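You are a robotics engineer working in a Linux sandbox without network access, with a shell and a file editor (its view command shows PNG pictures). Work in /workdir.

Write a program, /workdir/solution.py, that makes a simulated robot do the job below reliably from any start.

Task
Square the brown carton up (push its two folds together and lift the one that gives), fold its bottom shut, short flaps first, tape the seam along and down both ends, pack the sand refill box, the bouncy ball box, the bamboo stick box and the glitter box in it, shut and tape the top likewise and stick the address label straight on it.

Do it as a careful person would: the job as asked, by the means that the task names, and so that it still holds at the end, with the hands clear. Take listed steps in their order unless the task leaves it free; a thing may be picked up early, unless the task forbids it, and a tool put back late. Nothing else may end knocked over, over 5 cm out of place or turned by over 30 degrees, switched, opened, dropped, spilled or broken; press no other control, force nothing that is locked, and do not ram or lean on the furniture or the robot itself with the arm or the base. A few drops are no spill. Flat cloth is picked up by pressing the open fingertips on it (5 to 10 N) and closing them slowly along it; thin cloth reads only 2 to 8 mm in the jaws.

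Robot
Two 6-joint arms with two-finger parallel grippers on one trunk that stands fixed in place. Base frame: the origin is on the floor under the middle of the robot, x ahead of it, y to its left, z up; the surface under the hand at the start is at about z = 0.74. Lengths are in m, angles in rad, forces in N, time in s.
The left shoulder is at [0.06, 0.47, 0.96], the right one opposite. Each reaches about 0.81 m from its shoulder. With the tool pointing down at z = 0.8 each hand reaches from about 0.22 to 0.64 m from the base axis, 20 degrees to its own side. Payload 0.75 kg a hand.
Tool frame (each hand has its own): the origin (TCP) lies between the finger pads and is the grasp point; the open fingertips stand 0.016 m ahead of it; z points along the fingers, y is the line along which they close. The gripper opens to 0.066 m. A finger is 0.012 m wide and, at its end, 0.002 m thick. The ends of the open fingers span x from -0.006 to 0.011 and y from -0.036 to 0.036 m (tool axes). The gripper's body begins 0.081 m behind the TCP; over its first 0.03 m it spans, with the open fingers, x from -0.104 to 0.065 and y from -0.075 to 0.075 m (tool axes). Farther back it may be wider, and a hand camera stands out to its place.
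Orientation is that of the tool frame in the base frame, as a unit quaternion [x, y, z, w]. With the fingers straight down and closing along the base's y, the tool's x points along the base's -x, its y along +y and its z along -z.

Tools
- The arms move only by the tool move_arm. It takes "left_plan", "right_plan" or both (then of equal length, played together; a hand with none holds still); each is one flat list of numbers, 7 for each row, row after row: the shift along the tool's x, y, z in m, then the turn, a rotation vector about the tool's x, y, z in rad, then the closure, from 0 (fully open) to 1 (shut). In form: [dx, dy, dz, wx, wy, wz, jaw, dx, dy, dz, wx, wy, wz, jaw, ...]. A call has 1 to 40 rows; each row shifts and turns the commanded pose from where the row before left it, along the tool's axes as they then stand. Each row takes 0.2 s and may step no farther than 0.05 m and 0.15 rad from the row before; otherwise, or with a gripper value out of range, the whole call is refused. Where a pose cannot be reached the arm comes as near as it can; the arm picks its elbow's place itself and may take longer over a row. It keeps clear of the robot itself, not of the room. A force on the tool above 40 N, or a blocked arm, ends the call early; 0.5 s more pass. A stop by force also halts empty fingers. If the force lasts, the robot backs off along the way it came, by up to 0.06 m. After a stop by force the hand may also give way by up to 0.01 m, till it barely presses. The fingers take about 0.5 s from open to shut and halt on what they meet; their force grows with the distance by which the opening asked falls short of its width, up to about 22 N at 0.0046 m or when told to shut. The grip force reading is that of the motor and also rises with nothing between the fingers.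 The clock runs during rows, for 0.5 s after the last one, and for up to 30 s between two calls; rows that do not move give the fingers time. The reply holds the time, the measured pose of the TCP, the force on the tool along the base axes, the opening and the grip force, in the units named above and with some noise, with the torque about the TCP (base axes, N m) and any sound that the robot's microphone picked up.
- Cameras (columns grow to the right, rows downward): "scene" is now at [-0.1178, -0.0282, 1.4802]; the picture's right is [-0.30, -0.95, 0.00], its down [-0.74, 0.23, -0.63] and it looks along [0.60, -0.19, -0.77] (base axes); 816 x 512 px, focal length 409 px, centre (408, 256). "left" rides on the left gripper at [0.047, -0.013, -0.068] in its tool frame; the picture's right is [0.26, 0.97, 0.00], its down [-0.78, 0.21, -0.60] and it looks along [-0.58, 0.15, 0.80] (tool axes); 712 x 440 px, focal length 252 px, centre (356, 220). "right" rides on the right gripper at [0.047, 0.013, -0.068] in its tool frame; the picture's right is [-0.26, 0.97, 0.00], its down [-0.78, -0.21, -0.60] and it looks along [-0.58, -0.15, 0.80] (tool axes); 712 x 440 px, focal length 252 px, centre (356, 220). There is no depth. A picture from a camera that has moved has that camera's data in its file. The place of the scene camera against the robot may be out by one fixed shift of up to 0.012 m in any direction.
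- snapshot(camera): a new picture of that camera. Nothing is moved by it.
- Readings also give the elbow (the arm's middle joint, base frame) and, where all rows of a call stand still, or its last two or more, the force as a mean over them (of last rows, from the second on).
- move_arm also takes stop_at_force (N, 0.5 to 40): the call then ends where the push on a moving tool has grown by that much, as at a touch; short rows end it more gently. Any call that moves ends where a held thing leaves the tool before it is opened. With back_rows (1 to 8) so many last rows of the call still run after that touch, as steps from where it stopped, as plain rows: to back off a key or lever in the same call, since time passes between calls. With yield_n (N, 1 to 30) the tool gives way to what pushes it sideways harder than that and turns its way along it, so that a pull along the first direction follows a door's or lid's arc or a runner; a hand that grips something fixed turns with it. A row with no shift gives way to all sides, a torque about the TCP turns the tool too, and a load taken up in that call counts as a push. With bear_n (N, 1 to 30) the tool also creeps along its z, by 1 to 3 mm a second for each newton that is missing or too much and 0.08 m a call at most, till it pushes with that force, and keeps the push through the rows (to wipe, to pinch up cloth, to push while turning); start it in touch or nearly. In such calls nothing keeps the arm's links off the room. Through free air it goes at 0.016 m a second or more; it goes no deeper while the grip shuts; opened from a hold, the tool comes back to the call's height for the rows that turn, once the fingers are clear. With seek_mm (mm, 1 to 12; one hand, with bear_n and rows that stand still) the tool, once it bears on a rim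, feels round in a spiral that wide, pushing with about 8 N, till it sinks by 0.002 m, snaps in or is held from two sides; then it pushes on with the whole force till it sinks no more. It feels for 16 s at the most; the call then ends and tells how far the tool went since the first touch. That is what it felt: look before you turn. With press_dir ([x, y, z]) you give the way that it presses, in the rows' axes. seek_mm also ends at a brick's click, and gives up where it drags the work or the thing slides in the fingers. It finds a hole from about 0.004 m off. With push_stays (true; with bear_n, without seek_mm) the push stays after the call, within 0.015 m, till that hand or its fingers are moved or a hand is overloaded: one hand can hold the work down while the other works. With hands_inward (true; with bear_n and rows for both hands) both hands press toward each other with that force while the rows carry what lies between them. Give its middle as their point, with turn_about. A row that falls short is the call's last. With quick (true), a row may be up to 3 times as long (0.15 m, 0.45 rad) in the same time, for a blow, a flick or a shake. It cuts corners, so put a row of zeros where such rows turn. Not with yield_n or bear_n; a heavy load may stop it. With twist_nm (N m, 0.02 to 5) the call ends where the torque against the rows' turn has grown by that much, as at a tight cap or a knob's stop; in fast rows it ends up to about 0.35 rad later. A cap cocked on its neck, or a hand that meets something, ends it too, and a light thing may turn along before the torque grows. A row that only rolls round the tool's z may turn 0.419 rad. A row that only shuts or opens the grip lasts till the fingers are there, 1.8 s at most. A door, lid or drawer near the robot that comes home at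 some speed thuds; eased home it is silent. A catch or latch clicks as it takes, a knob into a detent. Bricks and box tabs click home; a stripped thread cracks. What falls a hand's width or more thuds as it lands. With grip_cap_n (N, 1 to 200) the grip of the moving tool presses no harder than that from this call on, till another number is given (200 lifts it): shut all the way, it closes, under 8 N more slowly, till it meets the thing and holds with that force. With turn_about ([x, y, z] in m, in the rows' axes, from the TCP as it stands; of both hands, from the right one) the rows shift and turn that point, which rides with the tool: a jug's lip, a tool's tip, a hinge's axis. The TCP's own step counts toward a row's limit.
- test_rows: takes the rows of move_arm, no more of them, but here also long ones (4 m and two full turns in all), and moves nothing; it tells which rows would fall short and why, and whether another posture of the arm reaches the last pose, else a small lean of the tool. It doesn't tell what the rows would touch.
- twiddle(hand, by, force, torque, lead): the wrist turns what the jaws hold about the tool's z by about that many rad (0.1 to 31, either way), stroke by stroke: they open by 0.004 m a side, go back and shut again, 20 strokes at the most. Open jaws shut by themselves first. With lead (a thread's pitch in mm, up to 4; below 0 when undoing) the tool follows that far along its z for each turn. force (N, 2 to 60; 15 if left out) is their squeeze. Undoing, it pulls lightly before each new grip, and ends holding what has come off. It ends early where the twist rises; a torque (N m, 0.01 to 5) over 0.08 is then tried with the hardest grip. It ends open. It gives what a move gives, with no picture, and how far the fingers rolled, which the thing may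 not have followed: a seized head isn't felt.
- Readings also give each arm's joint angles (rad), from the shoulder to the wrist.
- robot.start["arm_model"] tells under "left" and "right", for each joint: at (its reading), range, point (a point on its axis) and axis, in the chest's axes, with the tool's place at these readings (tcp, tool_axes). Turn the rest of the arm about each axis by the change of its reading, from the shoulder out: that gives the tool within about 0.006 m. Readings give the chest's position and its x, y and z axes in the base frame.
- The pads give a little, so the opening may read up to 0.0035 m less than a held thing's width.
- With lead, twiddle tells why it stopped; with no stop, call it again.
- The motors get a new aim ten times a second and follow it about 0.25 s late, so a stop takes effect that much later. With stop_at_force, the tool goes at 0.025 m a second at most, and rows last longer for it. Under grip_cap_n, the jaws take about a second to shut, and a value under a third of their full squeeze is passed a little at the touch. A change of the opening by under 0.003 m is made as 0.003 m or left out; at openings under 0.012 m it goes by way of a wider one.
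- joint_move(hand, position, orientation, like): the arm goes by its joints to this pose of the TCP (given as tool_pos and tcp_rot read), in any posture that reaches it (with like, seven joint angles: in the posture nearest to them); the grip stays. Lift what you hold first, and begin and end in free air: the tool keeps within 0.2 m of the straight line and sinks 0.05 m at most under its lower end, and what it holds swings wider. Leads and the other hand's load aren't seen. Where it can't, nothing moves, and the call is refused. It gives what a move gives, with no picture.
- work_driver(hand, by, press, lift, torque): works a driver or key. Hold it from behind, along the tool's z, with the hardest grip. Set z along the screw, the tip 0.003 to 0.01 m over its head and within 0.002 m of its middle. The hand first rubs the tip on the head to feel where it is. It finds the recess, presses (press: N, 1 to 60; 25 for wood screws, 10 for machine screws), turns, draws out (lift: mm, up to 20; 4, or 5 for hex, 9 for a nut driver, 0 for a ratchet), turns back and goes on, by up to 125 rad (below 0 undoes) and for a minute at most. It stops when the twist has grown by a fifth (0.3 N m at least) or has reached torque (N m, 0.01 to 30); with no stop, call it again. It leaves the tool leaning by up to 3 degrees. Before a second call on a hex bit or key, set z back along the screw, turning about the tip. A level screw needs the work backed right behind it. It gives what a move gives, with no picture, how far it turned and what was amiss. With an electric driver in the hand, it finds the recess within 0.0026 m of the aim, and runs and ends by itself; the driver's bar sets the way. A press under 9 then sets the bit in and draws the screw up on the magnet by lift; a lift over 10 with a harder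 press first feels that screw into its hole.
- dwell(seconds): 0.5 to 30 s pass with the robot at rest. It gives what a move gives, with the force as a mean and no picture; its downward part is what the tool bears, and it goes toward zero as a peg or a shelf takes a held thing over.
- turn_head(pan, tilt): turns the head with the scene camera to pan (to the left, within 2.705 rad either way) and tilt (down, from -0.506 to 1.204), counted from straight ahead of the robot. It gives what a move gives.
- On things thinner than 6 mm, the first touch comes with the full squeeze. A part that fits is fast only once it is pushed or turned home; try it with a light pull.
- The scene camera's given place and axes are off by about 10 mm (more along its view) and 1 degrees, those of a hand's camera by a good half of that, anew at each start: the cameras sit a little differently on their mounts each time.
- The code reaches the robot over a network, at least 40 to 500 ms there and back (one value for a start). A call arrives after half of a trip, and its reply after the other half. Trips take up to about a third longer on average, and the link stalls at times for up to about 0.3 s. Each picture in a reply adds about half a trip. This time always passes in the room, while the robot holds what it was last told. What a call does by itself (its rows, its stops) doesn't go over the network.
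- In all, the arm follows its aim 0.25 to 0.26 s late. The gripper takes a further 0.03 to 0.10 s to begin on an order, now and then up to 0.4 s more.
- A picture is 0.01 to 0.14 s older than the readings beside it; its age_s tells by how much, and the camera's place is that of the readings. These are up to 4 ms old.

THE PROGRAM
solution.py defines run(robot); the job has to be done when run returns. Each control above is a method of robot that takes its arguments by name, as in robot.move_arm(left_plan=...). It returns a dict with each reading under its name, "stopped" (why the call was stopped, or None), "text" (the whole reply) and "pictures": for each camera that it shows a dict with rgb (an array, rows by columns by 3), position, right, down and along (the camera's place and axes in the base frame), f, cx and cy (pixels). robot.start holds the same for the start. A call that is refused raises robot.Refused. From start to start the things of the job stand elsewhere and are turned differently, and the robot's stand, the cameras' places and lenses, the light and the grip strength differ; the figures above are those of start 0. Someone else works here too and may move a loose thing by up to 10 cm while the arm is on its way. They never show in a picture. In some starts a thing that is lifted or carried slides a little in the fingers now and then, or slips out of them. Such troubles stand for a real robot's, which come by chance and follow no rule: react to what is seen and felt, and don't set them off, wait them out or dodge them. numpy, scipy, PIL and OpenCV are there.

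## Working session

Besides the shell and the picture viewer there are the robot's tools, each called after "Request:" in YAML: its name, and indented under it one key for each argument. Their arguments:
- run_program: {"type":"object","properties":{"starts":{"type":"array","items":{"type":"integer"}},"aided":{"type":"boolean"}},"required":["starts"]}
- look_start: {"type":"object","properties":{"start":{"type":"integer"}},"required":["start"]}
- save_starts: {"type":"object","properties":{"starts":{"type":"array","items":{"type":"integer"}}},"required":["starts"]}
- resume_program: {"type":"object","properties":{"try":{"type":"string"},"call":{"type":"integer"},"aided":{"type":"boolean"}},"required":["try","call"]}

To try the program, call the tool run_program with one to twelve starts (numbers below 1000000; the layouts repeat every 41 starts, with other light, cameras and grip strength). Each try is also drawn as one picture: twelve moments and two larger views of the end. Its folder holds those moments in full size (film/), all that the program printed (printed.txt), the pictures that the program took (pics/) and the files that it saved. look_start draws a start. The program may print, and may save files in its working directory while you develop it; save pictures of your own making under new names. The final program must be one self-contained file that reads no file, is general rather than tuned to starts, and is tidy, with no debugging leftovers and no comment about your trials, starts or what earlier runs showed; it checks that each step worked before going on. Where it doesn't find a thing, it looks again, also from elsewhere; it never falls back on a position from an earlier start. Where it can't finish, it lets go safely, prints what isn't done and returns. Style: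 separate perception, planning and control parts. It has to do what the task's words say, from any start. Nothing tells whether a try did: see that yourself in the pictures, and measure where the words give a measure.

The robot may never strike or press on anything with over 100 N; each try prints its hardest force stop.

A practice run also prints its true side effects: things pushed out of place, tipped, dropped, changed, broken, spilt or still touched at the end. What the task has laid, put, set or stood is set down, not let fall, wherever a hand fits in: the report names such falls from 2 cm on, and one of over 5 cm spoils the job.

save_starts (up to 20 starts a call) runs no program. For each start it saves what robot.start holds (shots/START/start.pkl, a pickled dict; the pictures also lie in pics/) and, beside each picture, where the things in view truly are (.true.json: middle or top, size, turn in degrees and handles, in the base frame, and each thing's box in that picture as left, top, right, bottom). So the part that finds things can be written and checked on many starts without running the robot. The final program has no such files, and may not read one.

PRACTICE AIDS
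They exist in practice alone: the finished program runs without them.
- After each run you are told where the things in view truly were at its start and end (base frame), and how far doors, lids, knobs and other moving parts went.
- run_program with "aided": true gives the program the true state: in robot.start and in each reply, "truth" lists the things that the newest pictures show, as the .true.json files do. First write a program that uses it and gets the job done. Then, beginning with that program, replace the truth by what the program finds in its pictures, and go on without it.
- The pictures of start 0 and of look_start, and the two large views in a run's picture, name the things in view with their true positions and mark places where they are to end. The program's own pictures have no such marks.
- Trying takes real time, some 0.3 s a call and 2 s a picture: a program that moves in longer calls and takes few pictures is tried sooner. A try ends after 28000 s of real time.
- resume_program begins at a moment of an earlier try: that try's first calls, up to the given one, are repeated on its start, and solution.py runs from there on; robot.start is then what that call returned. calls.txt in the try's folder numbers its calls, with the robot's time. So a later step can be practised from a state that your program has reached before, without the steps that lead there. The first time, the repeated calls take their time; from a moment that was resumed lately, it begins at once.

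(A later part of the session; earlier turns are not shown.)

```bash
cd /workdir; cat lg.sh; ./lg.sh 073_start2 12 14 200 | head -60;  ./lg.sh 073_start1 13 14 200 | head -45
```

```text
#!/bin/bash
# ./lg.sh RUN FROMSTEP TOSTEP
awk -v a=$2 -v b=${3:-$2} '/^## [0-9]/{s=$2} s>=a && s<=b' runs/$1/log.txt | sed "s/'//g; s/ 0\.[0-9]s sup/ sup/; s/ up1.00//; s/carton at//; s/pics [0-9]* //; s/heard: //" | cut -c1-${4:-150}
## 12 fold the tops long flaps: t631 call 406 real 1212
t648 slr sup0.88 [366 -120 792] yaw123 th89 fl[62 -21 63 -29] err [7 4 -0]0.4 th1 [0 2 0 1] 
t680 slr sup0.83 [369 -120 792] yaw124 th89 fl[86 51 88 35] err [5 4 -0]0.8 th1 [-4 -2 -2 -0] 
## 13 tape the top: t680 call 432 real 1292
t692 sr sup0.86 gun moved [0 0 0]-0.1 err [12 2 0]0.6
t710 sl sup0.90 [369 -120 792] yaw124 th89 fl[86 51 88 35] err [5 4 -0]0.7 th1 [-3 0 -3 -1] 
t710 gun in hand: tilt 38.7 at [46 0 4] o22 f34 true tilt 40.0 (world 89) roller off [-1 1 6]
t719 roll [-150 -33] [-63 0 0] at [-148 7 -35] sh0 defl [2 7 -9] [-23 2 59] 0
t720 roll [-126 -42] [-63 0 0] at [-126 2 -42] sh0 defl [2 6 -8] [-23 2 59] 0
   t721.3 rip
t721 roll [-116 -42] [-63 10 0] at [-114 2 -36] sh0 defl [-15 -2 -7] [-19 2 54] 1
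   t722.7 rip
t723 roll [-116 -29] [-63 10 0] at [-113 3 -31] sh0 defl [-14 1 -12] [-19 2 54] 1
t724 roll [-116 -16] [-63 10 0] at [-112 1 -18] sh0 defl [-14 1 -13] [-19 2 54] 0
   t725.1 rip
t725 roll [-116 -2] [-63 10 0] at [-112 0 -3] sh0 defl [-13 1 -13] [-19 2 54] 1
t726 roll [-116 -2] [-63 3 0] at [-113 -3 1] sh0 defl [-1 4 -6] [-22 2 58] 0
t729 roll [-100 19] [-10 0 0] at [-97 1 13] sh1 defl [4 8 -12] [-22 2 60] 0
t730 roll [-92 19] [-3 0 0] at [-92 4 12] sh1 defl [3 12 -16] [-22 2 60] 0
   t733.1 rip, rip
t733 roll [-45 14] [2 0 -8] at [-54 4 11] sh1 defl [-2 3 0] [-22 2 60] 2
   t748.6 rip
t749 roll [0 14] [8 0 -8] at [-4 -1 11] sh1 defl [-3 3 -1] [-6 0 22] 1
   t750.6 rip, rip
t751 roll [50 14] [15 0 -8] at [49 -0 12] sh1 defl [-6 4 -0] [-6 0 22] 2
   t752.4 rip
t752 roll [96 14] [24 0 -8] at [103 0 10] sh1 defl [-2 4 -1] [-6 0 22] 1
t756 roll [126 -4] [62 0 0] at [126 -3 -5] sh1 defl [-2 9 -15] [-11 1 40] 0
   t757.6 STOP stopped in row 3 (right hand): the force on the tool passed its limit at 40 N (the readings are from after the
   t761.2 rip
t761 roll [116 -4] [62 -9 0] at [107 5 -4] sh1 defl [11 12 -22] [-12 1 44] 1
   t762.5 rip
t762 roll [116 -18] [62 -9 0] at [107 0 -14] sh1 defl [11 10 -17] [-12 1 45] 1
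t764 roll [116 -32] [62 -9 0] at [107 0 -30] sh1 defl [12 10 -17] [-12 1 45] 0
   t765.0 rip, snap, rip
t765 roll [116 -47] [62 -9 0] at [107 -1 -46] sh1 defl [12 9 -17] [-12 1 45] 2
   t766.1 STOP stopped in row 3 (right hand): the force on the tool passed its limit at 40 N (the readings are from after the
   t772.6 snap
t773 roll [170 80] [30 0 0] at [175 -3 75] sh1 defl [3 10 -15] [-10 -1 41] 0
t775 sl sup0.79 [370 -124 792] yaw125 th89 fl[90 90 90 90] err [8 6 0]0.2 th2 [0 -2 0 -2] 
!! TROUBLE t775 tape the top the tape does not hold in one strip []
t792 sr sup0.84 gun moved [6 -3 0]7.7 err [13 2 0]1.2
t801 s sup0.91 [370 -123 792] yaw125 th89 fl[90 90 90 90] err [6 4 -0]0.5 th2 [-6 -5 -0 -4] 
t801 s sup0.92 gun moved [-2 2 0]-0.4 err [11 4 0]0.8
t805 sr sup0.86 gun moved [2 -2 0]0.4 err [13 2 0]1.2
t822 sl sup0.89 [370 -124 792] yaw125 th89 fl[90 90 90 90] err [6 5 0]0.2 th2 [-7 -4 -0 -5] 
t822 gun in hand: tilt 37.8 at [47 -0 3] o22 f33 true tilt 39.0 (world 89) roller off [-0 2 7]
t831 roll [-150 -33] [-63 0 0] at [-145 6 -37] sh0 defl [5 6 -11] [-23 2 60] 0
t832 roll [-126 -42] [-63 0 0] at [-127 2 -44] sh0 defl [2 5 -11] [-23 2 60] 0
   t833.4 rip
t833 roll [-116 -42] [-63 10 0] at [-114 3 -36] sh0 defl [-14 -1 -9] [-19 2 54] 1
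t835 roll [-116 -29] [-63 10 0] at [-113 3 -32] sh0 defl [-13 1 -15] [-19 2 54] 0
t836 roll [-116 -16] [-63 10 0] at [-112 1 -18] sh0 defl [-13 1 -16] [-19 2 54] 0
   t837.0 rip
t837 roll [-116 -2] [-63 10 0] at [-112 1 -1] sh0 defl [-13 2 -14] [-19 2 54] 1
t838 roll [-116 -2] [-63 3 0] at [-113 -2 -1] sh0 defl [-1 5 -10] [-22 1 58] 0
t841 roll [-100 19] [-10 0 0] at [-99 -2 18] sh0 defl [3 6 -10] [-23 2 60] 0
t842 roll [-92 19] [-3 0 0] at [-91 -1 17] sh0 defl [4 6 -11] [-23 2 60] 0
   t845.1 rip, rip
t845 roll [-45 14] [2 0 -8] at [-51 5 11] sh0 defl [1 -0 3] [-23 3 60] 2
## 13 tape the top: t744 call 441 real 1418
t750 slr sup0.83 [379 -111 792] yaw125 th89 fl[86 50 88 34] err [1 0 -0]0.1 th2 [-4 -2 -3 1] 
t759 slr sup0.80 [370 -119 792] yaw129 th89 fl[86 50 88 34] err [2 0 -0]0.2 th2 [1 1 -2 0] 
t765 sr sup0.74 gun moved [0 0 0]-0.1 err [3 -2 0]-0.0
t784 sl sup0.83 [370 -119 792] yaw129 th89 fl[86 50 88 34] err [2 1 -0]-0.3 th3 [1 1 -3 3] 
t784 gun in hand: tilt 39.0 at [49 0 3] o22 f22 true tilt 39.3 (world 88) roller off [-3 5 0]
t794 roll [-150 -33] [-63 0 0] at [-148 10 -39] sh0 defl [2 10 -13] [-22 2 57] 0
t795 roll [-126 -42] [-63 0 0] at [-125 3 -43] sh0 defl [3 9 -11] [-21 3 57] 0
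   t796.4 rip
t796 roll [-116 -42] [-63 10 0] at [-110 6 -36] sh0 defl [-11 6 -10] [-17 5 52] 1
t798 roll [-116 -29] [-63 10 0] at [-108 5 -33] sh0 defl [-10 9 -17] [-17 5 52] 0
   t798.9 rip
t799 roll [-116 -16] [-63 10 0] at [-108 3 -19] sh0 defl [-9 10 -18] [-17 5 52] 1
   t800.2 rip
t800 roll [-116 -2] [-63 10 0] at [-108 -0 -3] sh0 defl [-9 8 -18] [-18 5 52] 1
t802 roll [-116 -2] [-63 3 0] at [-111 -4 -3] sh0 defl [1 10 -15] [-20 2 55] 0
t805 roll [-100 19] [-10 0 0] at [-104 -3 17] sh3 defl [-2 11 -15] [-21 3 57] 0
t806 roll [-92 19] [-3 0 0] at [-93 -2 19] sh3 defl [-1 10 -15] [-21 3 57] 0
   t808.7 rip, rip
t809 roll [-45 14] [2 0 -8] at [-52 4 10] sh3 defl [-6 2 -1] [-21 3 57] 2
   t825.1 rip
t825 roll [0 14] [8 0 -8] at [-5 -2 10] sh3 defl [-7 1 -3] [-7 -2 21] 1
   t827.2 rip
t827 roll [50 14] [15 0 -8] at [52 -3 10] sh3 defl [-5 1 -3] [-7 -2 21] 1
t829 roll [96 14] [24 0 -8] at [103 -2 8] sh3 defl [-3 0 -5] [-7 -2 21] 0
   t833.5 snap
t834 roll [126 -4] [62 0 0] at [127 -8 -2] sh3 defl [-2 1 -12] [-13 -1 39] 0
   t835.0 rip
t835 roll [116 -4] [62 -9 0] at [105 3 5] sh3 defl [9 3 -11] [-15 -0 43] 1
   t836.3 rip
t836 roll [116 -18] [62 -9 0] at [103 -2 -13] sh3 defl [7 -0 -9] [-15 -0 43] 1
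   t837.6 rip
t838 roll [116 -32] [62 -9 0] at [100 1 -30] sh3 defl [5 1 -9] [-14 0 43] 1
   t838.9 snap, rip
t839 roll [116 -47] [62 -9 0] at [100 1 -48] sh3 defl [5 1 -11] [-14 0 43] 1
   t843.2 snap
t843 roll [170 80] [30 0 0] at [171 -4 73] sh3 defl [-2 2 -11] [-12 0 39] 0
t846 sl sup0.87 [366 -121 792] yaw130 th89 fl[90 90 90 90] err [3 -0 0]0.1 th2 [0 -3 0 -8] 
!! TROUBLE t846 tape the top the tape does not hold in one strip []
t861 sr sup0.75 gun moved [-1 -3 0]-0.2 err [3 -2 0]0.2
t871 s sup0.90 [367 -120 792] yaw130 th91 fl[84 85 90 84]
t871 s sup0.86 gun moved [-0 3 0]-0.5 err [3 1 0]-0.3
t876 sr sup0.75 gun moved [0 -3 0]0.6 err [3 -2 0]0.3
t895 sl sup0.79 [366 -121 792] yaw130 th89 fl[90 90 90 90] err [1 1 0]-0.1 th2 [-4 -4 -0 -6] 
t895 gun in hand: tilt 40.9 at [48 -0 1] o22 f22 true tilt 41.9 (world 90) roller off [-3 5 -2]
```

```bash
cd /workdir; ./lg.sh 073_start1 6 7 200 | head -45; for s in 0 1 2 3 4 5 6 7 11; do grep "## 13" runs/073_start$s/log.txt; done
```

```text
## 6 tape the bottom: t362 call 211 real 698
t368 sr sup0.72 gun moved [1 -4 0]1.1 err [3 -2 0]0.3
t388 sl sup0.81 [375 -114 861] yaw129 th90 fl[87 51 87 35] err [4 -0 -1]-0.4 th-1 [-5 -6 -2 2] 
t388 gun in hand: tilt 39.2 at [49 0 2] o22 f22 true tilt 40.2 (world 89) roller off [-2 2 -2]
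t398 roll [-150 -33] [-63 0 0] at [-148 8 -41] sh0 defl [2 8 -15] [-16 1 59] 0
t399 roll [-126 -42] [-63 0 0] at [-124 3 -45] sh0 defl [3 8 -15] [-16 1 59] 0
   t400.3 rip
t400 roll [-116 -42] [-63 10 0] at [-110 5 -34] sh0 defl [-10 4 -12] [-13 2 55] 1
t402 roll [-116 -29] [-63 10 0] at [-110 3 -32] sh0 defl [-10 5 -18] [-13 2 55] 0
   t402.9 rip
t403 roll [-116 -16] [-63 10 0] at [-109 1 -17] sh0 defl [-10 5 -18] [-13 2 55] 1
   t404.2 rip
t404 roll [-116 -2] [-63 10 0] at [-109 -1 -3] sh0 defl [-9 3 -19] [-13 2 55] 1
t406 roll [-116 -2] [-63 3 0] at [-111 -3 -4] sh0 defl [1 6 -16] [-15 1 57] 0
t409 roll [-100 19] [-10 0 0] at [-102 -4 18] sh2 defl [1 6 -14] [-15 0 59] 0
t410 roll [-92 19] [-3 0 0] at [-92 -1 18] sh2 defl [1 6 -15] [-15 1 59] 0
   t412.5 rip, rip
t412 roll [-45 14] [2 0 -8] at [-51 4 12] sh2 defl [-2 -0 0] [-15 1 59] 2
   t414.0 rip
   t426.6 rip
t427 roll [0 14] [8 0 -8] at [-4 1 12] sh2 defl [-4 0 -0] [-4 3 22] 2
   t428.7 rip
t429 roll [50 14] [15 0 -8] at [52 -2 12] sh2 defl [-3 -1 -1] [-4 3 22] 1
   t430.6 rip
t431 roll [96 14] [24 0 -8] at [105 2 6] sh2 defl [2 2 -6] [-4 3 22] 1
t435 roll [126 -4] [62 0 0] at [126 -7 0] sh2 defl [1 2 -10] [-7 4 41] 0
   t436.4 rip
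t436 roll [116 -4] [62 -9 0] at [102 2 -0] sh2 defl [9 4 -17] [-9 4 44] 1
   t437.6 rip
t438 roll [116 -18] [62 -9 0] at [101 0 -12] sh2 defl [9 3 -12] [-9 4 44] 1
t439 roll [116 -32] [62 -9 0] at [101 -0 -28] sh2 defl [9 3 -11] [-8 4 44] 0
t440 roll [116 -47] [62 -9 0] at [101 -0 -47] sh2 defl [9 2 -12] [-8 4 44] 0
t442 roll [116 -4] [62 -2 0] at [110 -3 -14] sh2 defl [1 3 -15] [-7 4 41] 0
t444 roll [116 -4] [62 -12 0] at [97 3 -4] sh2 defl [11 3 -21] [-7 4 45] 0
t445 roll [116 -18] [62 -12 0] at [96 0 -10] sh2 defl [11 2 -13] [-7 4 45] 0
   t446.5 rip
t446 roll [116 -32] [62 -12 0] at [96 -0 -29] sh2 defl [11 1 -13] [-7 4 44] 1
t448 roll [116 -47] [62 -12 0] at [96 0 -45] sh2 defl [11 1 -12] [-7 4 44] 0
   t452.3 snap
t452 roll [170 80] [30 0 0] at [169 -4 72] sh2 defl [0 3 -10] [-8 4 41] 0
t455 sl sup0.80 [373 -118 861] yaw130 th89 fl[90 90 90 90] err [2 -2 -1]-0.3 th0 [-0 -3 0 -1] 
## 7 put the tape gun back: t455 call 266 real 911
t470 sr sup0.76 gun moved [2 -2 0]-0.3 err [3 -2 0]0.0
## 13 tape the top: t702 call 435 pics 130 real 1386
## 13 tape the top: t744 call 441 pics 126 real 1418
## 13 tape the top: t680 call 432 pics 125 real 1292
## 13 tape the top: t716 call 419 pics 122 real 1335
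## 13 tape the top: t780 call 426 pics 122 real 1397
## 13 tape the top: t828 call 429 pics 122 real 1450
## 13 tape the top: t1045 call 593 pics 169 real 1991
## 13 tape the top: t708 call 415 pics 122 real 1386
## 13 tape the top: t769 call 491 pics 144 real 1518
```

```bash
cd /workdir; for s in 0 3 4 5 6 7 11; do echo "== $s"; ./lg.sh 073_start$s 13 13 200 | awk '/roll \[50 14\]/{p=1} p{print} /TROUBLE.*one strip/{exit}' | sed 's/ sh-*[0-9]* defl.*\] \([0-9]\)$/ \1/; s/STOP.*/STOP/; s/roll //; s/!! TROUBLE.*//' | tr '\n' '|' | sed 's/  */ /g'; echo; done; echo; for s in 0 2 3 4 5 6 7 8 10 11; do echo "== $s"; ./lg.sh 073_start$s 6 6 200 | awk '/roll \[50 14\]/{p=1} p{print} /roll \[170 80/{exit}' | sed 's/ sh-*[0-9]* defl.*\] \([0-9]\)$/ \1/; s/STOP.*/STOP/; s/roll //; s/!! TROUBLE.*//' | grep -v "^   t.* rip$" | sed 's/^t[0-9]* //' | tr '\n' '|' | sed 's/  */ /g'; echo; done
```

```text
== 0
t822 [50 14] [15 0 -8] at [53 -2 11] 2| t823.4 rip|t823 [96 14] [24 0 -8] at [102 -1 11] 1|t828 [126 -4] [62 0 0] at [128 -6 -6] 0| t828.9 STOP| t832.6 rip|t833 [116 -4] [62 -9 0] at [106 1 2] 1| t833.8 rip|t834 [116 -18] [62 -9 0] at [105 1 -12] 1| t835.1 rip|t835 [116 -32] [62 -9 0] at [104 2 -29] 1| t836.3 snap, rip|t836 [116 -47] [62 -9 0] at [104 -1 -47] 1| t837.5 STOP| t844.1 snap|t844 [170 80] [30 0 0] at [171 -3 77] 0|t847 sl sup0.85 [376 -126 792] yaw128 th89 fl[90 90 90 90] err [-2 2 0]0.1 th2 [0 -6 -0 -8] ||
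== 3
t789 [50 14] [15 0 -8] at [51 -2 11] 2| t790.8 rip|t791 [96 14] [24 0 -8] at [100 -0 10] 1|t795 [126 -4] [62 0 0] at [128 -6 -0] 0| t796.4 STOP| t800.5 rip|t800 [116 -4] [62 -9 0] at [105 6 -12] 1| t801.8 rip|t802 [116 -18] [62 -9 0] at [105 1 -19] 1| t803.2 rip|t803 [116 -32] [62 -9 0] at [105 1 -32] 1| t804.5 snap, rip|t804 [116 -47] [62 -9 0] at [105 -0 -47] 1| t808.8 snap|t809 [170 80] [30 0 0] at [170 -5 72] 0|t812 sl sup0.83 [370 -116 792] yaw125 th89 fl[90 90 90 90] err [6 -0 0]0.1 th2 [0 -2 0 -8] ||
== 4
t854 [50 14] [15 0 -8] at [48 -1 11] 1| t855.7 rip|t856 [96 14] [24 0 -8] at [101 -1 10] 1|t860 [126 -4] [62 0 0] at [129 -3 -7] 0| t861.5 STOP| t865.8 rip|t866 [116 -4] [62 -9 0] at [104 6 -12] 1|t867 [116 -18] [62 -9 0] at [102 1 -18] 0| t868.6 rip|t869 [116 -32] [62 -9 0] at [101 0 -32] 1| t870.0 snap, rip|t870 [116 -47] [62 -9 0] at [100 1 -47] 1| t871.3 rip| t871.3 STOP| t878.7 snap|t879 [170 80] [30 0 0] at [172 -5 73] 1|t882 sl sup0.85 [386 -122 792] yaw128 th89 fl[90 90 90 90] err [-3 1 0]-0.0 th2 [0 0 0 -2] ||
== 5
t928 [50 14] [15 0 -8] at [51 1 11] 1| t929.6 rip, rip|t930 [96 14] [24 0 -8] at [97 -2 10] 2|t934 [126 -4] [62 0 0] at [129 -1 -9] 0| t936.1 rip|t936 [116 -4] [62 -9 0] at [109 1 -0] 1|t938 [116 -18] [62 -9 0] at [108 -0 -13] 0| t939.2 rip|t939 [116 -32] [62 -9 0] at [107 1 -32] 1| t940.7 rip, snap, rip|t941 [116 -47] [62 -9 0] at [106 1 -47] 2| t945.2 snap|t945 [170 80] [30 0 0] at [173 -3 74] 0|t948 sl sup0.86 [365 -124 792] yaw129 th89 fl[90 90 90 90] err [-0 1 0]0.3 th3 [0 -1 0 -3] ||
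== 6
t1139 [50 14] [15 0 -8] at [52 -1 12] 1| t1140.8 rip|t1141 [96 14] [24 0 -8] at [95 -2 12] 1|t1145 [126 -4] [62 0 0] at [131 -2 -7] 0| t1146.8 rip|t1147 [116 -4] [62 -9 0] at [107 3 7] 1|t1148 [116 -18] [62 -9 0] at [108 -4 5] 0|t1150 [116 -32] [62 -9 0] at [115 -3 -10] 0|t1151 [116 -47] [62 -9 0] at [119 -7 -21] 0|t1153 [116 -4] [62 -2 0] at [111 9 -36] 0| t1155.0 rip|t1155 [116 -4] [62 -12 0] at [99 7 -15] 1|t1156 [116 -18] [62 -12 0] at [98 4 -17] 0|t1158 [116 -32] [62 -12 0] at [99 0 -30] 0| t1159.2 rip, snap, rip|t1159 [116 -47] [62 -12 0] at [99 0 -47] 2| t1163.8 snap|t1164 [170 80] [30 0 0] at [172 -7 73] 0|t1167 sl sup0.76 [392 -119 792] yaw129 th87 fl[90 90 90 90] err [-5 1 0]0.3 th5 [-0 -7 -6 -8] ||
== 7
t779 [50 14] [15 0 -8] at [48 0 11] 1| t781.2 rip|t781 [96 14] [24 0 -8] at [95 0 11] 1|t786 [126 -4] [62 0 0] at [132 -4 -8] 0| t786.8 rip| t786.8 STOP| t790.7 rip|t791 [116 -4] [62 -9 0] at [106 5 -2] 2| t792.0 rip|t792 [116 -18] [62 -9 0] at [105 2 -13] 1|t793 [116 -32] [62 -9 0] at [105 1 -29] 0| t794.7 rip, snap, rip|t795 [116 -47] [62 -9 0] at [105 1 -47] 2| t796.0 rip| t796.0 STOP| t803.0 snap|t803 [170 80] [30 0 0] at [175 -3 74] 1|t806 sl sup0.84 [379 -119 792] yaw127 th89 fl[90 90 90 90] err [3 1 0]-0.1 th2 [0 -5 0 -8] ||
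== 11
t838 [50 14] [15 0 -8] at [49 -0 13] 2| t839.8 rip|t840 [96 14] [24 0 -8] at [97 -1 12] 1|t844 [126 -4] [62 0 0] at [130 -1 -10] 0| t845.1 rip| t845.1 STOP| t849.0 rip|t849 [116 -4] [62 -9 0] at [107 3 -2] 2| t850.2 rip|t850 [116 -18] [62 -9 0] at [106 2 -15] 1| t851.5 rip|t852 [116 -32] [62 -9 0] at [105 2 -30] 1| t852.8 snap, rip|t853 [116 -47] [62 -9 0] at [104 1 -49] 1| t857.1 snap|t857 [170 80] [30 0 0] at [174 -3 78] 0|t860 sl sup0.80 [376 -116 792] yaw127 th89 fl[90 90 90 90] err [4 4 0]0.0 th2 [-0 -3 0 -2] ||

== 0
[50 14] [15 0 -8] at [48 -0 13] 1|[96 14] [24 0 -8] at [100 0 12] 1|[126 -4] [62 0 0] at [127 -4 -4] 0|[116 -4] [62 -9 0] at [104 3 -1] 1|[116 -18] [62 -9 0] at [102 1 -12] 0|[116 -32] [62 -9 0] at [102 1 -30] 1|[116 -47] [62 -9 0] at [101 1 -46] 1| t422.1 snap|[170 80] [30 0 0] at [173 -4 75] 0|
== 2
[50 14] [15 0 -8] at [49 0 12] 1|[96 14] [24 0 -8] at [96 -0 12] 1|[126 -4] [62 0 0] at [129 -2 -8] 0|[116 -4] [62 -9 0] at [106 4 -2] 1|[116 -18] [62 -9 0] at [106 1 -14] 1|[116 -32] [62 -9 0] at [106 1 -29] 0|[116 -47] [62 -9 0] at [106 0 -45] 1| t417.0 snap|[170 80] [30 0 0] at [174 -4 74] 0|
== 3
[50 14] [15 0 -8] at [47 3 11] 1|[96 14] [24 0 -8] at [105 2 8] 1|[126 -4] [62 0 0] at [124 -5 -6] 0|[116 -4] [62 -9 0] at [108 3 2] 1|[116 -18] [62 -9 0] at [107 2 -14] 1|[116 -32] [62 -9 0] at [106 0 -31] 0|[116 -47] [62 -9 0] at [106 -0 -46] 1| t429.1 snap|[170 80] [30 0 0] at [173 -4 74] 0|
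== 4
[50 14] [15 0 -8] at [48 -0 13] 1|[96 14] [24 0 -8] at [95 -1 12] 1|[126 -4] [62 0 0] at [131 -4 -6] 0|[116 -4] [62 -9 0] at [105 5 1] 1|[116 -18] [62 -9 0] at [104 -0 -13] 1|[116 -32] [62 -9 0] at [103 0 -29] 1|[116 -47] [62 -9 0] at [103 0 -48] 0| t463.0 snap|[170 80] [30 0 0] at [176 -3 74] 0|
== 5
[50 14] [15 0 -8] at [53 0 11] 2|[96 14] [24 0 -8] at [98 -1 11] 1|[126 -4] [62 0 0] at [129 -3 -5] 0|[116 -4] [62 -9 0] at [107 2 -2] 1|[116 -18] [62 -9 0] at [106 -1 -12] 0|[116 -32] [62 -9 0] at [105 -1 -31] 1|[116 -47] [62 -9 0] at [105 1 -46] 0|[116 -4] [62 -2 0] at [111 -2 -10] 0|[116 -4] [62 -12 0] at [101 4 -3] 1|[116 -18] [62 -12 0] at [101 1 -12] 1|[116 -32] [62 -12 0] at [101 1 -27] 1|[116 -47] [62 -12 0] at [100 -0 -46] 0| t498.8 snap|[170 80] [30 0 0] at [173 -6 72] 0|
== 6
[50 14] [15 0 -8] at [45 -0 14] 1|[96 14] [24 0 -8] at [95 -0 13] 1|[126 -4] [62 0 0] at [131 -1 -5] 0|[116 -4] [62 -9 0] at [111 4 -0] 1|[116 -18] [62 -9 0] at [109 1 -15] 1|[116 -32] [62 -9 0] at [109 0 -31] 1|[116 -47] [62 -9 0] at [108 1 -46] 0| t470.4 snap|[170 80] [30 0 0] at [176 -2 74] 0|
== 7
[50 14] [15 0 -8] at [48 1 12] 1|[96 14] [24 0 -8] at [97 0 12] 1|[126 -4] [62 0 0] at [131 -2 -9] 0|[116 -4] [62 -9 0] at [106 4 -1] 1|[116 -18] [62 -9 0] at [105 2 -14] 1|[116 -32] [62 -9 0] at [104 1 -30] 1|[116 -47] [62 -9 0] at [104 0 -46] 0| t425.1 snap|[170 80] [30 0 0] at [174 -5 76] 0|
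== 8
[50 14] [15 0 -8] at [48 -1 14] 1|[96 14] [24 0 -8] at [96 1 13] 1|[126 -4] [62 0 0] at [133 0 -11] 0|[116 -4] [62 -9 0] at [110 5 -1] 1|[116 -18] [62 -9 0] at [109 0 -16] 1|[116 -32] [62 -9 0] at [109 -1 -31] 1|[116 -47] [62 -9 0] at [108 -0 -46] 0| t438.4 snap|[170 80] [30 0 0] at [174 -2 76] 0|
== 10
[50 14] [15 0 -8] at [46 -1 13] 1|[96 14] [24 0 -8] at [95 -1 13] 1|[126 -4] [62 0 0] at [133 -1 -8] 0|[116 -4] [62 -9 0] at [108 5 -0] 1|[116 -18] [62 -9 0] at [107 1 -15] 1|[116 -32] [62 -9 0] at [107 -1 -30] 1|[116 -47] [62 -9 0] at [106 1 -46] 0| t442.2 snap|[170 80] [30 0 0] at [175 -6 74] 0|
== 11
[50 14] [15 0 -8] at [51 -3 12] 2|[96 14] [24 0 -8] at [106 0 7] 1|[126 -4] [62 0 0] at [127 -5 -4] 0|[116 -4] [62 -9 0] at [105 2 2] 1|[116 -18] [62 -9 0] at [104 -1 -14] 1|[116 -32] [62 -9 0] at [104 -0 -30] 1|[116 -47] [62 -9 0] at [104 0 -48] 0| t487.9 snap|[170 80] [30 0 0] at [169 -4 75] 0|
```

View /workdir/runs/073_start2/film.png

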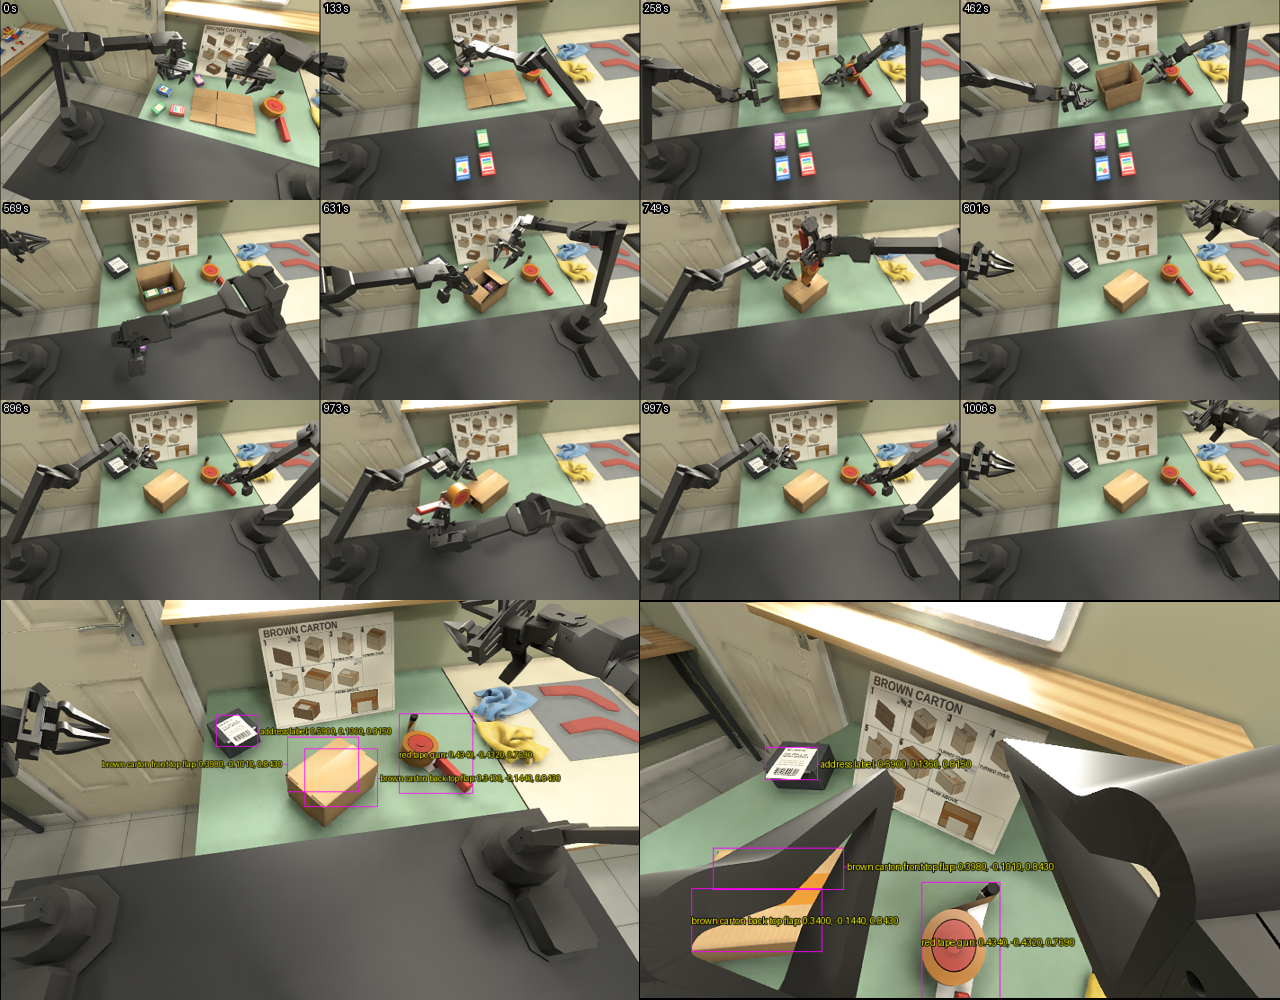

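```bash
cd /workdir; ./lg.sh 073_start8 8 8 200; ./lg.sh 073_start8 2 2 170 | head -20; echo; ./lg.sh 073_start9 6 6 200; echo; ./lg.sh 073_start10 6 7 200 | grep -v -E "roll \[|rip"; echo; ./lg.sh 073_start0 1 1 170 | head -8;  ./lg.sh 073_start0 13 13 170 | head -8; ./lg.sh 073_start3 13 13 170 | grep -E "gun|TROU"
```

```text
## 8 turn the carton over: t458 call 307 real 971
t468 sl sup0.86 [363 -128 861] yaw130 th89 fl[90 90 90 90] err [4 1 -1]0.1 th0 [-0 -4 -3 -4] 
t484 slr sup0.85 [353 -89 793] yaw100 th89 fl[0 1 0 1] err [3 2 68]0.0 th2 [86 85 85 89] 
!! TROUBLE t484 turn the carton over the carton does not turn over []
t492 s sup0.86 [353 -89 793] yaw100 th89 fl[0 1 0 1] err [3 2 68]0.2 th2 [84 87 82 84] 
t492 s sup0.89 gun moved [-2 3 0]-0.8 err False
t492 s sup0.90 sand r [-15 -57 851] moved [2 -2 0]0.4 err [3 -2 0]0.4
t492 s sup0.88 glitte [-14 30 849] moved [3 -5 0]0.5 err [3 -2 0]0.5
t492 s sup0.83 bamboo [93 -61 848] moved [12 -6 0]-0.1 err [9 -2 0]0.9
t492 s sup0.86 bouncy [80 31 850] moved [-1 -4 0]0.2 err [3 -1 0]1.2
t501 sl sup0.84 [353 -89 793] yaw100 th89 fl[0 1 0 1][90 85 90 90] err [3 2 68]0.0 th2 [83 89 80 91] 
t517 slr sup0.84 [381 -86 861] yaw106 th89 fl[90 90 90 90] err [3 2 -0]-0.0 th1 [-9 -3 -10 -2] 
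!! TROUBLE t517 turn the carton over the carton does not turn over []
t526 s sup0.92 [381 -86 861] yaw106 th89 fl[90 90 90 90] err [4 1 -1]0.1 th1 [-10 -7 -9 -7] 
t526 s sup0.90 gun moved [-0 0 0]0.0 err False
t526 s sup0.90 sand r [-15 -57 851] moved [0 0 0]-0.0 err [3 -2 0]0.4
t526 s sup0.88 glitte [-15 30 849] moved [-0 -0 0]0.2 err [2 -2 0]0.6
t526 s sup0.83 bamboo [93 -61 848] moved [0 -0 0]-0.3 err [9 -2 0]0.6
t526 s sup0.84 bouncy [80 31 850] moved [-0 -0 0]-0.1 err [3 -1 0]1.1
t534 sl sup0.89 [382 -86 861] yaw106 th89 fl[90 90 90 90] err [3 1 -1]0.1 th1 [-10 -5 -9 -5] 
t551 slr sup0.91 [380 -88 793] yaw104 th89 fl[0 1 0 -1] err [4 3 68]0.4 th2 [80 91 79 91] 
!! TROUBLE t551 turn the carton over the carton does not turn over []
t560 s sup0.91 [380 -88 793] yaw104 th89 fl[0 1 0 -1][80 90 90 92] err [4 3 68]-0.1 th3 [80 90 78 87] 
t560 s sup0.90 gun moved [-0 -0 0]0.0 err False
t560 s sup0.90 sand r [-15 -57 851] moved [-0 -0 0]0.0 err [3 -2 0]0.4
t560 s sup0.88 glitte [-14 30 849] moved [0 -0 0]-0.1 err [3 -2 0]0.5
t560 s sup0.83 bamboo [93 -61 848] moved [0 -0 0]0.0 err [9 -2 0]0.7
t560 s sup0.86 bouncy [80 31 850] moved [0 0 0]0.0 err [3 -1 0]1.1
## 2 square the carton up: t157 call 103 real 256
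t161 sr sup0.96 [309 -366 747] yaw83 up0.00 th2 fl[0 0 0 0] err [5 2 -0]-0.2 th-0 [0 0 0 0] 
   t164.2 STOP stopped in row 6 (right hand): the force on the tool passed its limit at 40 N (the readings are from after the
t168 sr sup0.97 [311 -356 747] yaw83 up-0.00 th2 fl[0 0 0 0] err [5 3 -0]0.5 th0 [0 -0 0 0] 
t171 sr sup0.95 [311 -356 747] yaw83 up-0.00 th2 fl[0 0 0 0] err [5 2 -0]-0.2 th-0 [0 -0 0 0] 
   t172.9 STOP stopped in row 3 (right hand): the force on the tool passed its limit at 45 N (the readings are from after the
t177 sr sup0.96 [311 -346 747] yaw82 up-0.00 th2 fl[0 0 0 0] err [5 3 -0]0.5 th0 [0 -0 0 0] 
t179 sr sup0.96 [311 -346 747] yaw82 up-0.00 th2 fl[0 0 0 0] err [5 2 -0]-0.0 th-0 [0 -0 0 0] 
   t181.7 STOP stopped in row 3 (right hand): the force on the tool passed its limit at 52 N (the readings are from after the
t186 sr sup0.94 [321 -271 747] yaw88 up0.00 th2 fl[0 0 0 0] err [4 2 -0]0.8 th0 [0 -0 0 0] 
t192 slr sup0.95 [321 -271 746] yaw88 up0.00 th2 fl[0 0 0 0] err [4 2 -0]0.6 th-0 [0 -0 0 0] 
t204 slr sup0.92 [325 -248 779] yaw88 up-0.00 th30 fl[0 0 0 0] err [3 1 -0]0.5 th0 [0 0 0 0] 
   t209.5 STOP stopped in row 2 (right hand): the force on the tool passed its limit at 51 N (the readings are from after the
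t213 slr sup0.95 [325 -247 774] yaw88 up0.00 th26 fl[0 0 0 0] err [3 2 -0]0.4 th0 [0 0 0 0] 
t218 slr sup0.95 [325 -247 774] yaw88 up0.00 th26 fl[0 0 0 0] err [3 2 -0]0.3 th0 [0 0 0 0] 
   t231.6 STOP stopped in row 10 (right hand): the held thing left the tool; the commanded pose is now the measured one
t257 slr sup0.90 [328 -189 814] yaw89 up0.00 th92 fl[0 0 0 0] err [4 3 -0]0.2 th-0 [0 -0 0 0] 

## 6 tape the bottom: t323 call 208 real 656
t335 sr sup0.68 gun moved [1 -4 0]1.2 err [-9 -4 0]0.5
   t342.8 STOP stopped in row 8 (right hand): the held thing left the tool; the commanded pose is now the measured one
t351 sl sup0.77 [382 -113 861] yaw131 th90 fl[86 51 87 35] err [-3 -1 -1]-1.3 th-0 [1 -6 -3 1] 
t351 gun in hand: tilt 34.1 at [53 -0 1] o0 f16 
!! TROUBLE t351 tape the bottom the tape gun has slipped in the fingers []
t357 s sup0.95 gun moved [-9 -8 0]2.0 err False
t363 s sup0.94 [382 -113 861] yaw131 th90 fl[86 51 87 35] err [-2 -1 -1]-1.3 th0 [-5 -0 -5 1] 
t363 s sup0.95 gun moved [0 -0 0]-0.0 err False
t363 s sup0.90 sand r [-14 -59 851] moved [3 -4 0]-0.2 err [-2 3 0]-0.2
t363 s sup0.87 bamboo [-15 37 848] moved [2 2 0]0.3 err [0 4 0]-0.7
t363 s sup0.85 glitte [83 -54 849] moved [2 1 0]-0.0 err [-1 2 0]-1.0
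t363 s sup0.83 bouncy [83 33 850] moved [2 -2 0]0.7 err [0 3 0]-0.3
t370 sr sup0.69 gun moved [2 -4 0]1.3 err [-9 -4 0]0.8
t386 sl sup0.80 [382 -113 861] yaw131 th90 fl[86 51 87 35] err [-3 -1 -1]-1.3 th-0 [-4 -1 -6 1] 
t386 gun in hand: tilt 53.2 at [45 0 0] o22 f21 true tilt 55.3 (world 96) roller off [-1 2 -12]
!! TROUBLE t386 tape the bottom the tape gun has slipped in the fingers []
t400 sr sup0.72 gun moved [1 -3 0]3.3 err [-9 -5 0]1.8
t410 s sup0.94 [382 -113 862] yaw131 th90 fl[83 51 87 35] err [-2 -1 -1]-1.2 th0 [-2 0 -6 1] 
t410 s sup0.94 gun moved [-2 5 0]-2.0 err False
t410 s sup0.88 sand r [-14 -59 851] moved [-0 -0 0]0.0 err [-2 3 0]-0.2
t410 s sup0.87 bamboo [-15 37 848] moved [-0 -0 0]-0.0 err [-0 4 0]-0.8
t410 s sup0.85 glitte [83 -54 849] moved [-0 -0 0]0.1 err [-1 2 0]-0.9
t410 s sup0.86 bouncy [83 33 850] moved [0 -0 0]-0.1 err [0 3 0]-0.4
t415 sr sup0.68 gun moved [2 -4 0]1.3 err [-9 -4 0]1.1
t429 sl sup0.79 [382 -113 861] yaw131 th90 fl[86 51 87 35] err [-3 -1 -1]-1.3 th-0 [-4 -0 -6 1] 
t429 gun in hand: tilt 54.7 at [44 0 3] o22 f21 true tilt 57.5 (world 97) roller off [-0 3 -15]
!! TROUBLE t429 tape the bottom the tape gun has slipped in the fingers []
t443 sr sup0.67 gun moved [-1 -2 0]3.3 err [-9 -5 0]1.8
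t453 s sup0.94 [382 -113 862] yaw131 th90 fl[82 51 87 35] err [-2 -1 -1]-1.2 th0 [-2 0 -6 1] 
t453 s sup0.93 gun moved [-2 5 0]-2.2 err False
t453 s sup0.90 sand r [-14 -59 851] moved [-0 0 0]-0.0 err [-2 3 0]-0.2
t453 s sup0.87 bamboo [-15 37 848] moved [0 0 0]-0.0 err [-0 4 0]-0.8
t453 s sup0.85 glitte [83 -54 849] moved [0 0 0]-0.1 err [-1 2 0]-1.0
t453 s sup0.83 bouncy [83 33 850] moved [-0 -0 0]0.1 err [0 3 0]-0.3

## 6 tape the bottom: t351 call 201 real 672
t364 sr sup0.86 gun moved [1 -0 0]0.4 err [3 2 0]0.6
t382 sl sup0.83 [380 -115 861] yaw132 th90 fl[87 51 86 36] err [-1 1 -1]0.4 th-0 [-5 -1 -2 -0] 
t382 gun in hand: tilt 37.8 at [49 0 2] o22 f32 true tilt 38.9 (world 89) roller off [-4 6 -2]
   t442.2 snap
t445 sl sup0.68 [376 -117 861] yaw133 th89 fl[90 90 90 90] err [0 1 -1]0.3 th-0 [-0 -8 -0 -6] 
## 7 put the tape gun back: t445 call 253 real 883
!! TROUBLE t445 put the tape gun back the right hand cannot work at [ 0.48 -0.5   0.82] [put_gun_back:2265, reach:1852, begin:1744]
t455 s sup0.92 [376 -118 860] yaw133 th89 fl[90 82 90 84] err [1 2 0]-0.0 th-0 [-0 3 -6 1] 
t455 s sup0.90 sand r [-15 -54 851] moved [2 1 0]-0.3 err [1 -1 0]-0.3
t455 s sup0.90 bouncy [-16 37 850] moved [1 2 0]-0.1 err [0 0 0]0.9
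t455 s sup0.84 bamboo [90 -55 848] moved [9 -0 0]1.0 err [7 -0 0]1.0
t455 s sup0.79 glitte [83 34 849] moved [2 -1 0]0.9 err [-0 1 0]1.9
!! TROUBLE t455 put the tape gun back the right hand cannot work at [ 0.48 -0.5   0.82] [put_gun_back:2265, reach:1852, begin:1744]
t461 s sup0.92 [376 -118 860] yaw133 th89 fl[90 85 83 85] err [1 2 0]-0.0 th-0 [-0 1 -2 0] 
t461 s sup0.90 sand r [-15 -54 851] moved [-0 -0 0]0.0 err [1 -1 0]-0.2
t461 s sup0.90 bouncy [-16 37 850] moved [-0 0 0]-0.0 err [0 0 0]0.9
t461 s sup0.84 bamboo [90 -55 848] moved [0 -0 0]-0.0 err [7 -0 0]1.0
t461 s sup0.79 glitte [83 34 849] moved [0 0 0]0.0 err [-0 1 0]2.0
!! TROUBLE t461 put the tape gun back the right hand cannot work at [ 0.48 -0.5   0.82] [put_gun_back:2265, reach:1852, begin:1744]
t467 s sup0.92 [376 -118 860] yaw133 th89 fl[90 85 81 86] err [1 2 0]-0.1 th-0 [-0 0 -1 0] 
t467 s sup0.90 sand r [-15 -54 851] moved [0 0 0]-0.0 err [1 -1 0]-0.3
t467 s sup0.90 bouncy [-16 37 850] moved [0 -0 0]0.0 err [0 0 0]0.9
t467 s sup0.84 bamboo [90 -55 848] moved [-0 0 0]0.0 err [7 -0 0]1.1
t467 s sup0.79 glitte [83 34 849] moved [-0 -0 0]0.0 err [-0 1 0]2.0

## 1 make room: t63 call 30 real 92
!! TROUBLE t69 make room the sand refill box is not in sight [move_box:1886, box:2616, box:870, followed:2585, followed:847]
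t78 s sup0.90 [466 -220 746] yaw85 up0.00 th2 fl[0 0 0 0] err [-2 2 -0]0.3 th-0 [0 0 0 0] 
t78 s sup0.93 gun moved [-0 -0 0]-0.0 err [-1 2 0]-0.2
t78 s sup0.90 sand r [357 128 758] moved [45 48 0]4.9 err [-1 1 0]0.2
t78 s sup0.69 bouncy [427 140 757] moved [-1 0 0]-0.5 err [-4 1 0]-0.1
t78 s sup0.87 bamboo [291 -117 755] moved [0 0 0]-0.6 err [-2 2 0]0.1
t78 s sup0.77 glitte [461 29 756] moved [-1 -0 0]-1.0 err [-3 2 0]-0.3
## 13 tape the top: t702 call 435 real 1386
t714 sr sup0.86 gun moved [-0 -0 0]0.0 err [-0 1 0]0.8
t732 sl sup0.83 [374 -119 792] yaw126 th89 fl[86 52 88 35] err [-4 2 -0]0.0 th2 [-5 -2 -4 -1] 
t732 gun in hand: tilt 50.7 at [45 -0 -2] o22 f22 true tilt 53.2 (world 95) roller off [-5 6 -8]
!! TROUBLE t732 tape the top the tape gun has slipped in the fingers []
t747 sr sup0.87 gun moved [0 0 0]1.7 err [0 1 0]1.0
t757 s sup0.94 [370 -117 792] yaw126 th91 fl[81 51 84 35]
t757 s sup0.94 gun moved [-1 1 0]-0.5 err False
t723 sr sup0.81 gun moved [-0 -0 0]0.0 err [4 -1 0]0.5
t744 gun in hand: tilt 38.7 at [50 0 1] o22 f30 true tilt 39.0 (world 90) roller off [-1 6 1]
!! TROUBLE t812 tape the top the tape does not hold in one strip []
t828 sr sup0.81 gun moved [7 5 0]-13.8 err [4 -1 0]0.9
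t838 s sup0.89 gun moved [-1 2 0]-0.7 err [3 1 0]0.3
t842 sr sup0.82 gun moved [1 -3 0]0.7 err [4 -1 0]1.0
t863 gun in hand: tilt 38.4 at [49 0 -1] o22 f29 true tilt 38.5 (world 89) roller off [-1 7 2]
!! TROUBLE t926 tape the top the tape does not hold in one strip []
t942 sr sup0.82 gun moved [4 8 0]-13.3 err [4 -1 0]0.4
t952 s sup0.88 gun moved [-1 2 0]-0.6 err [3 1 0]-0.2
t957 sr sup0.82 gun moved [1 -3 0]0.6 err [4 -2 0]0.4
t977 gun in hand: tilt 43.2 at [45 0 -3] o22 f29 true tilt 44.2 (world 92) roller off [-2 4 1]
!! TROUBLE t977 tape the top the tape gun has slipped in the fingers []
t994 sr sup0.83 gun moved [-0 4 0]-6.4 err [5 -0 0]0.4
t1004 s sup0.87 gun moved [-1 2 0]-0.7 err False
```

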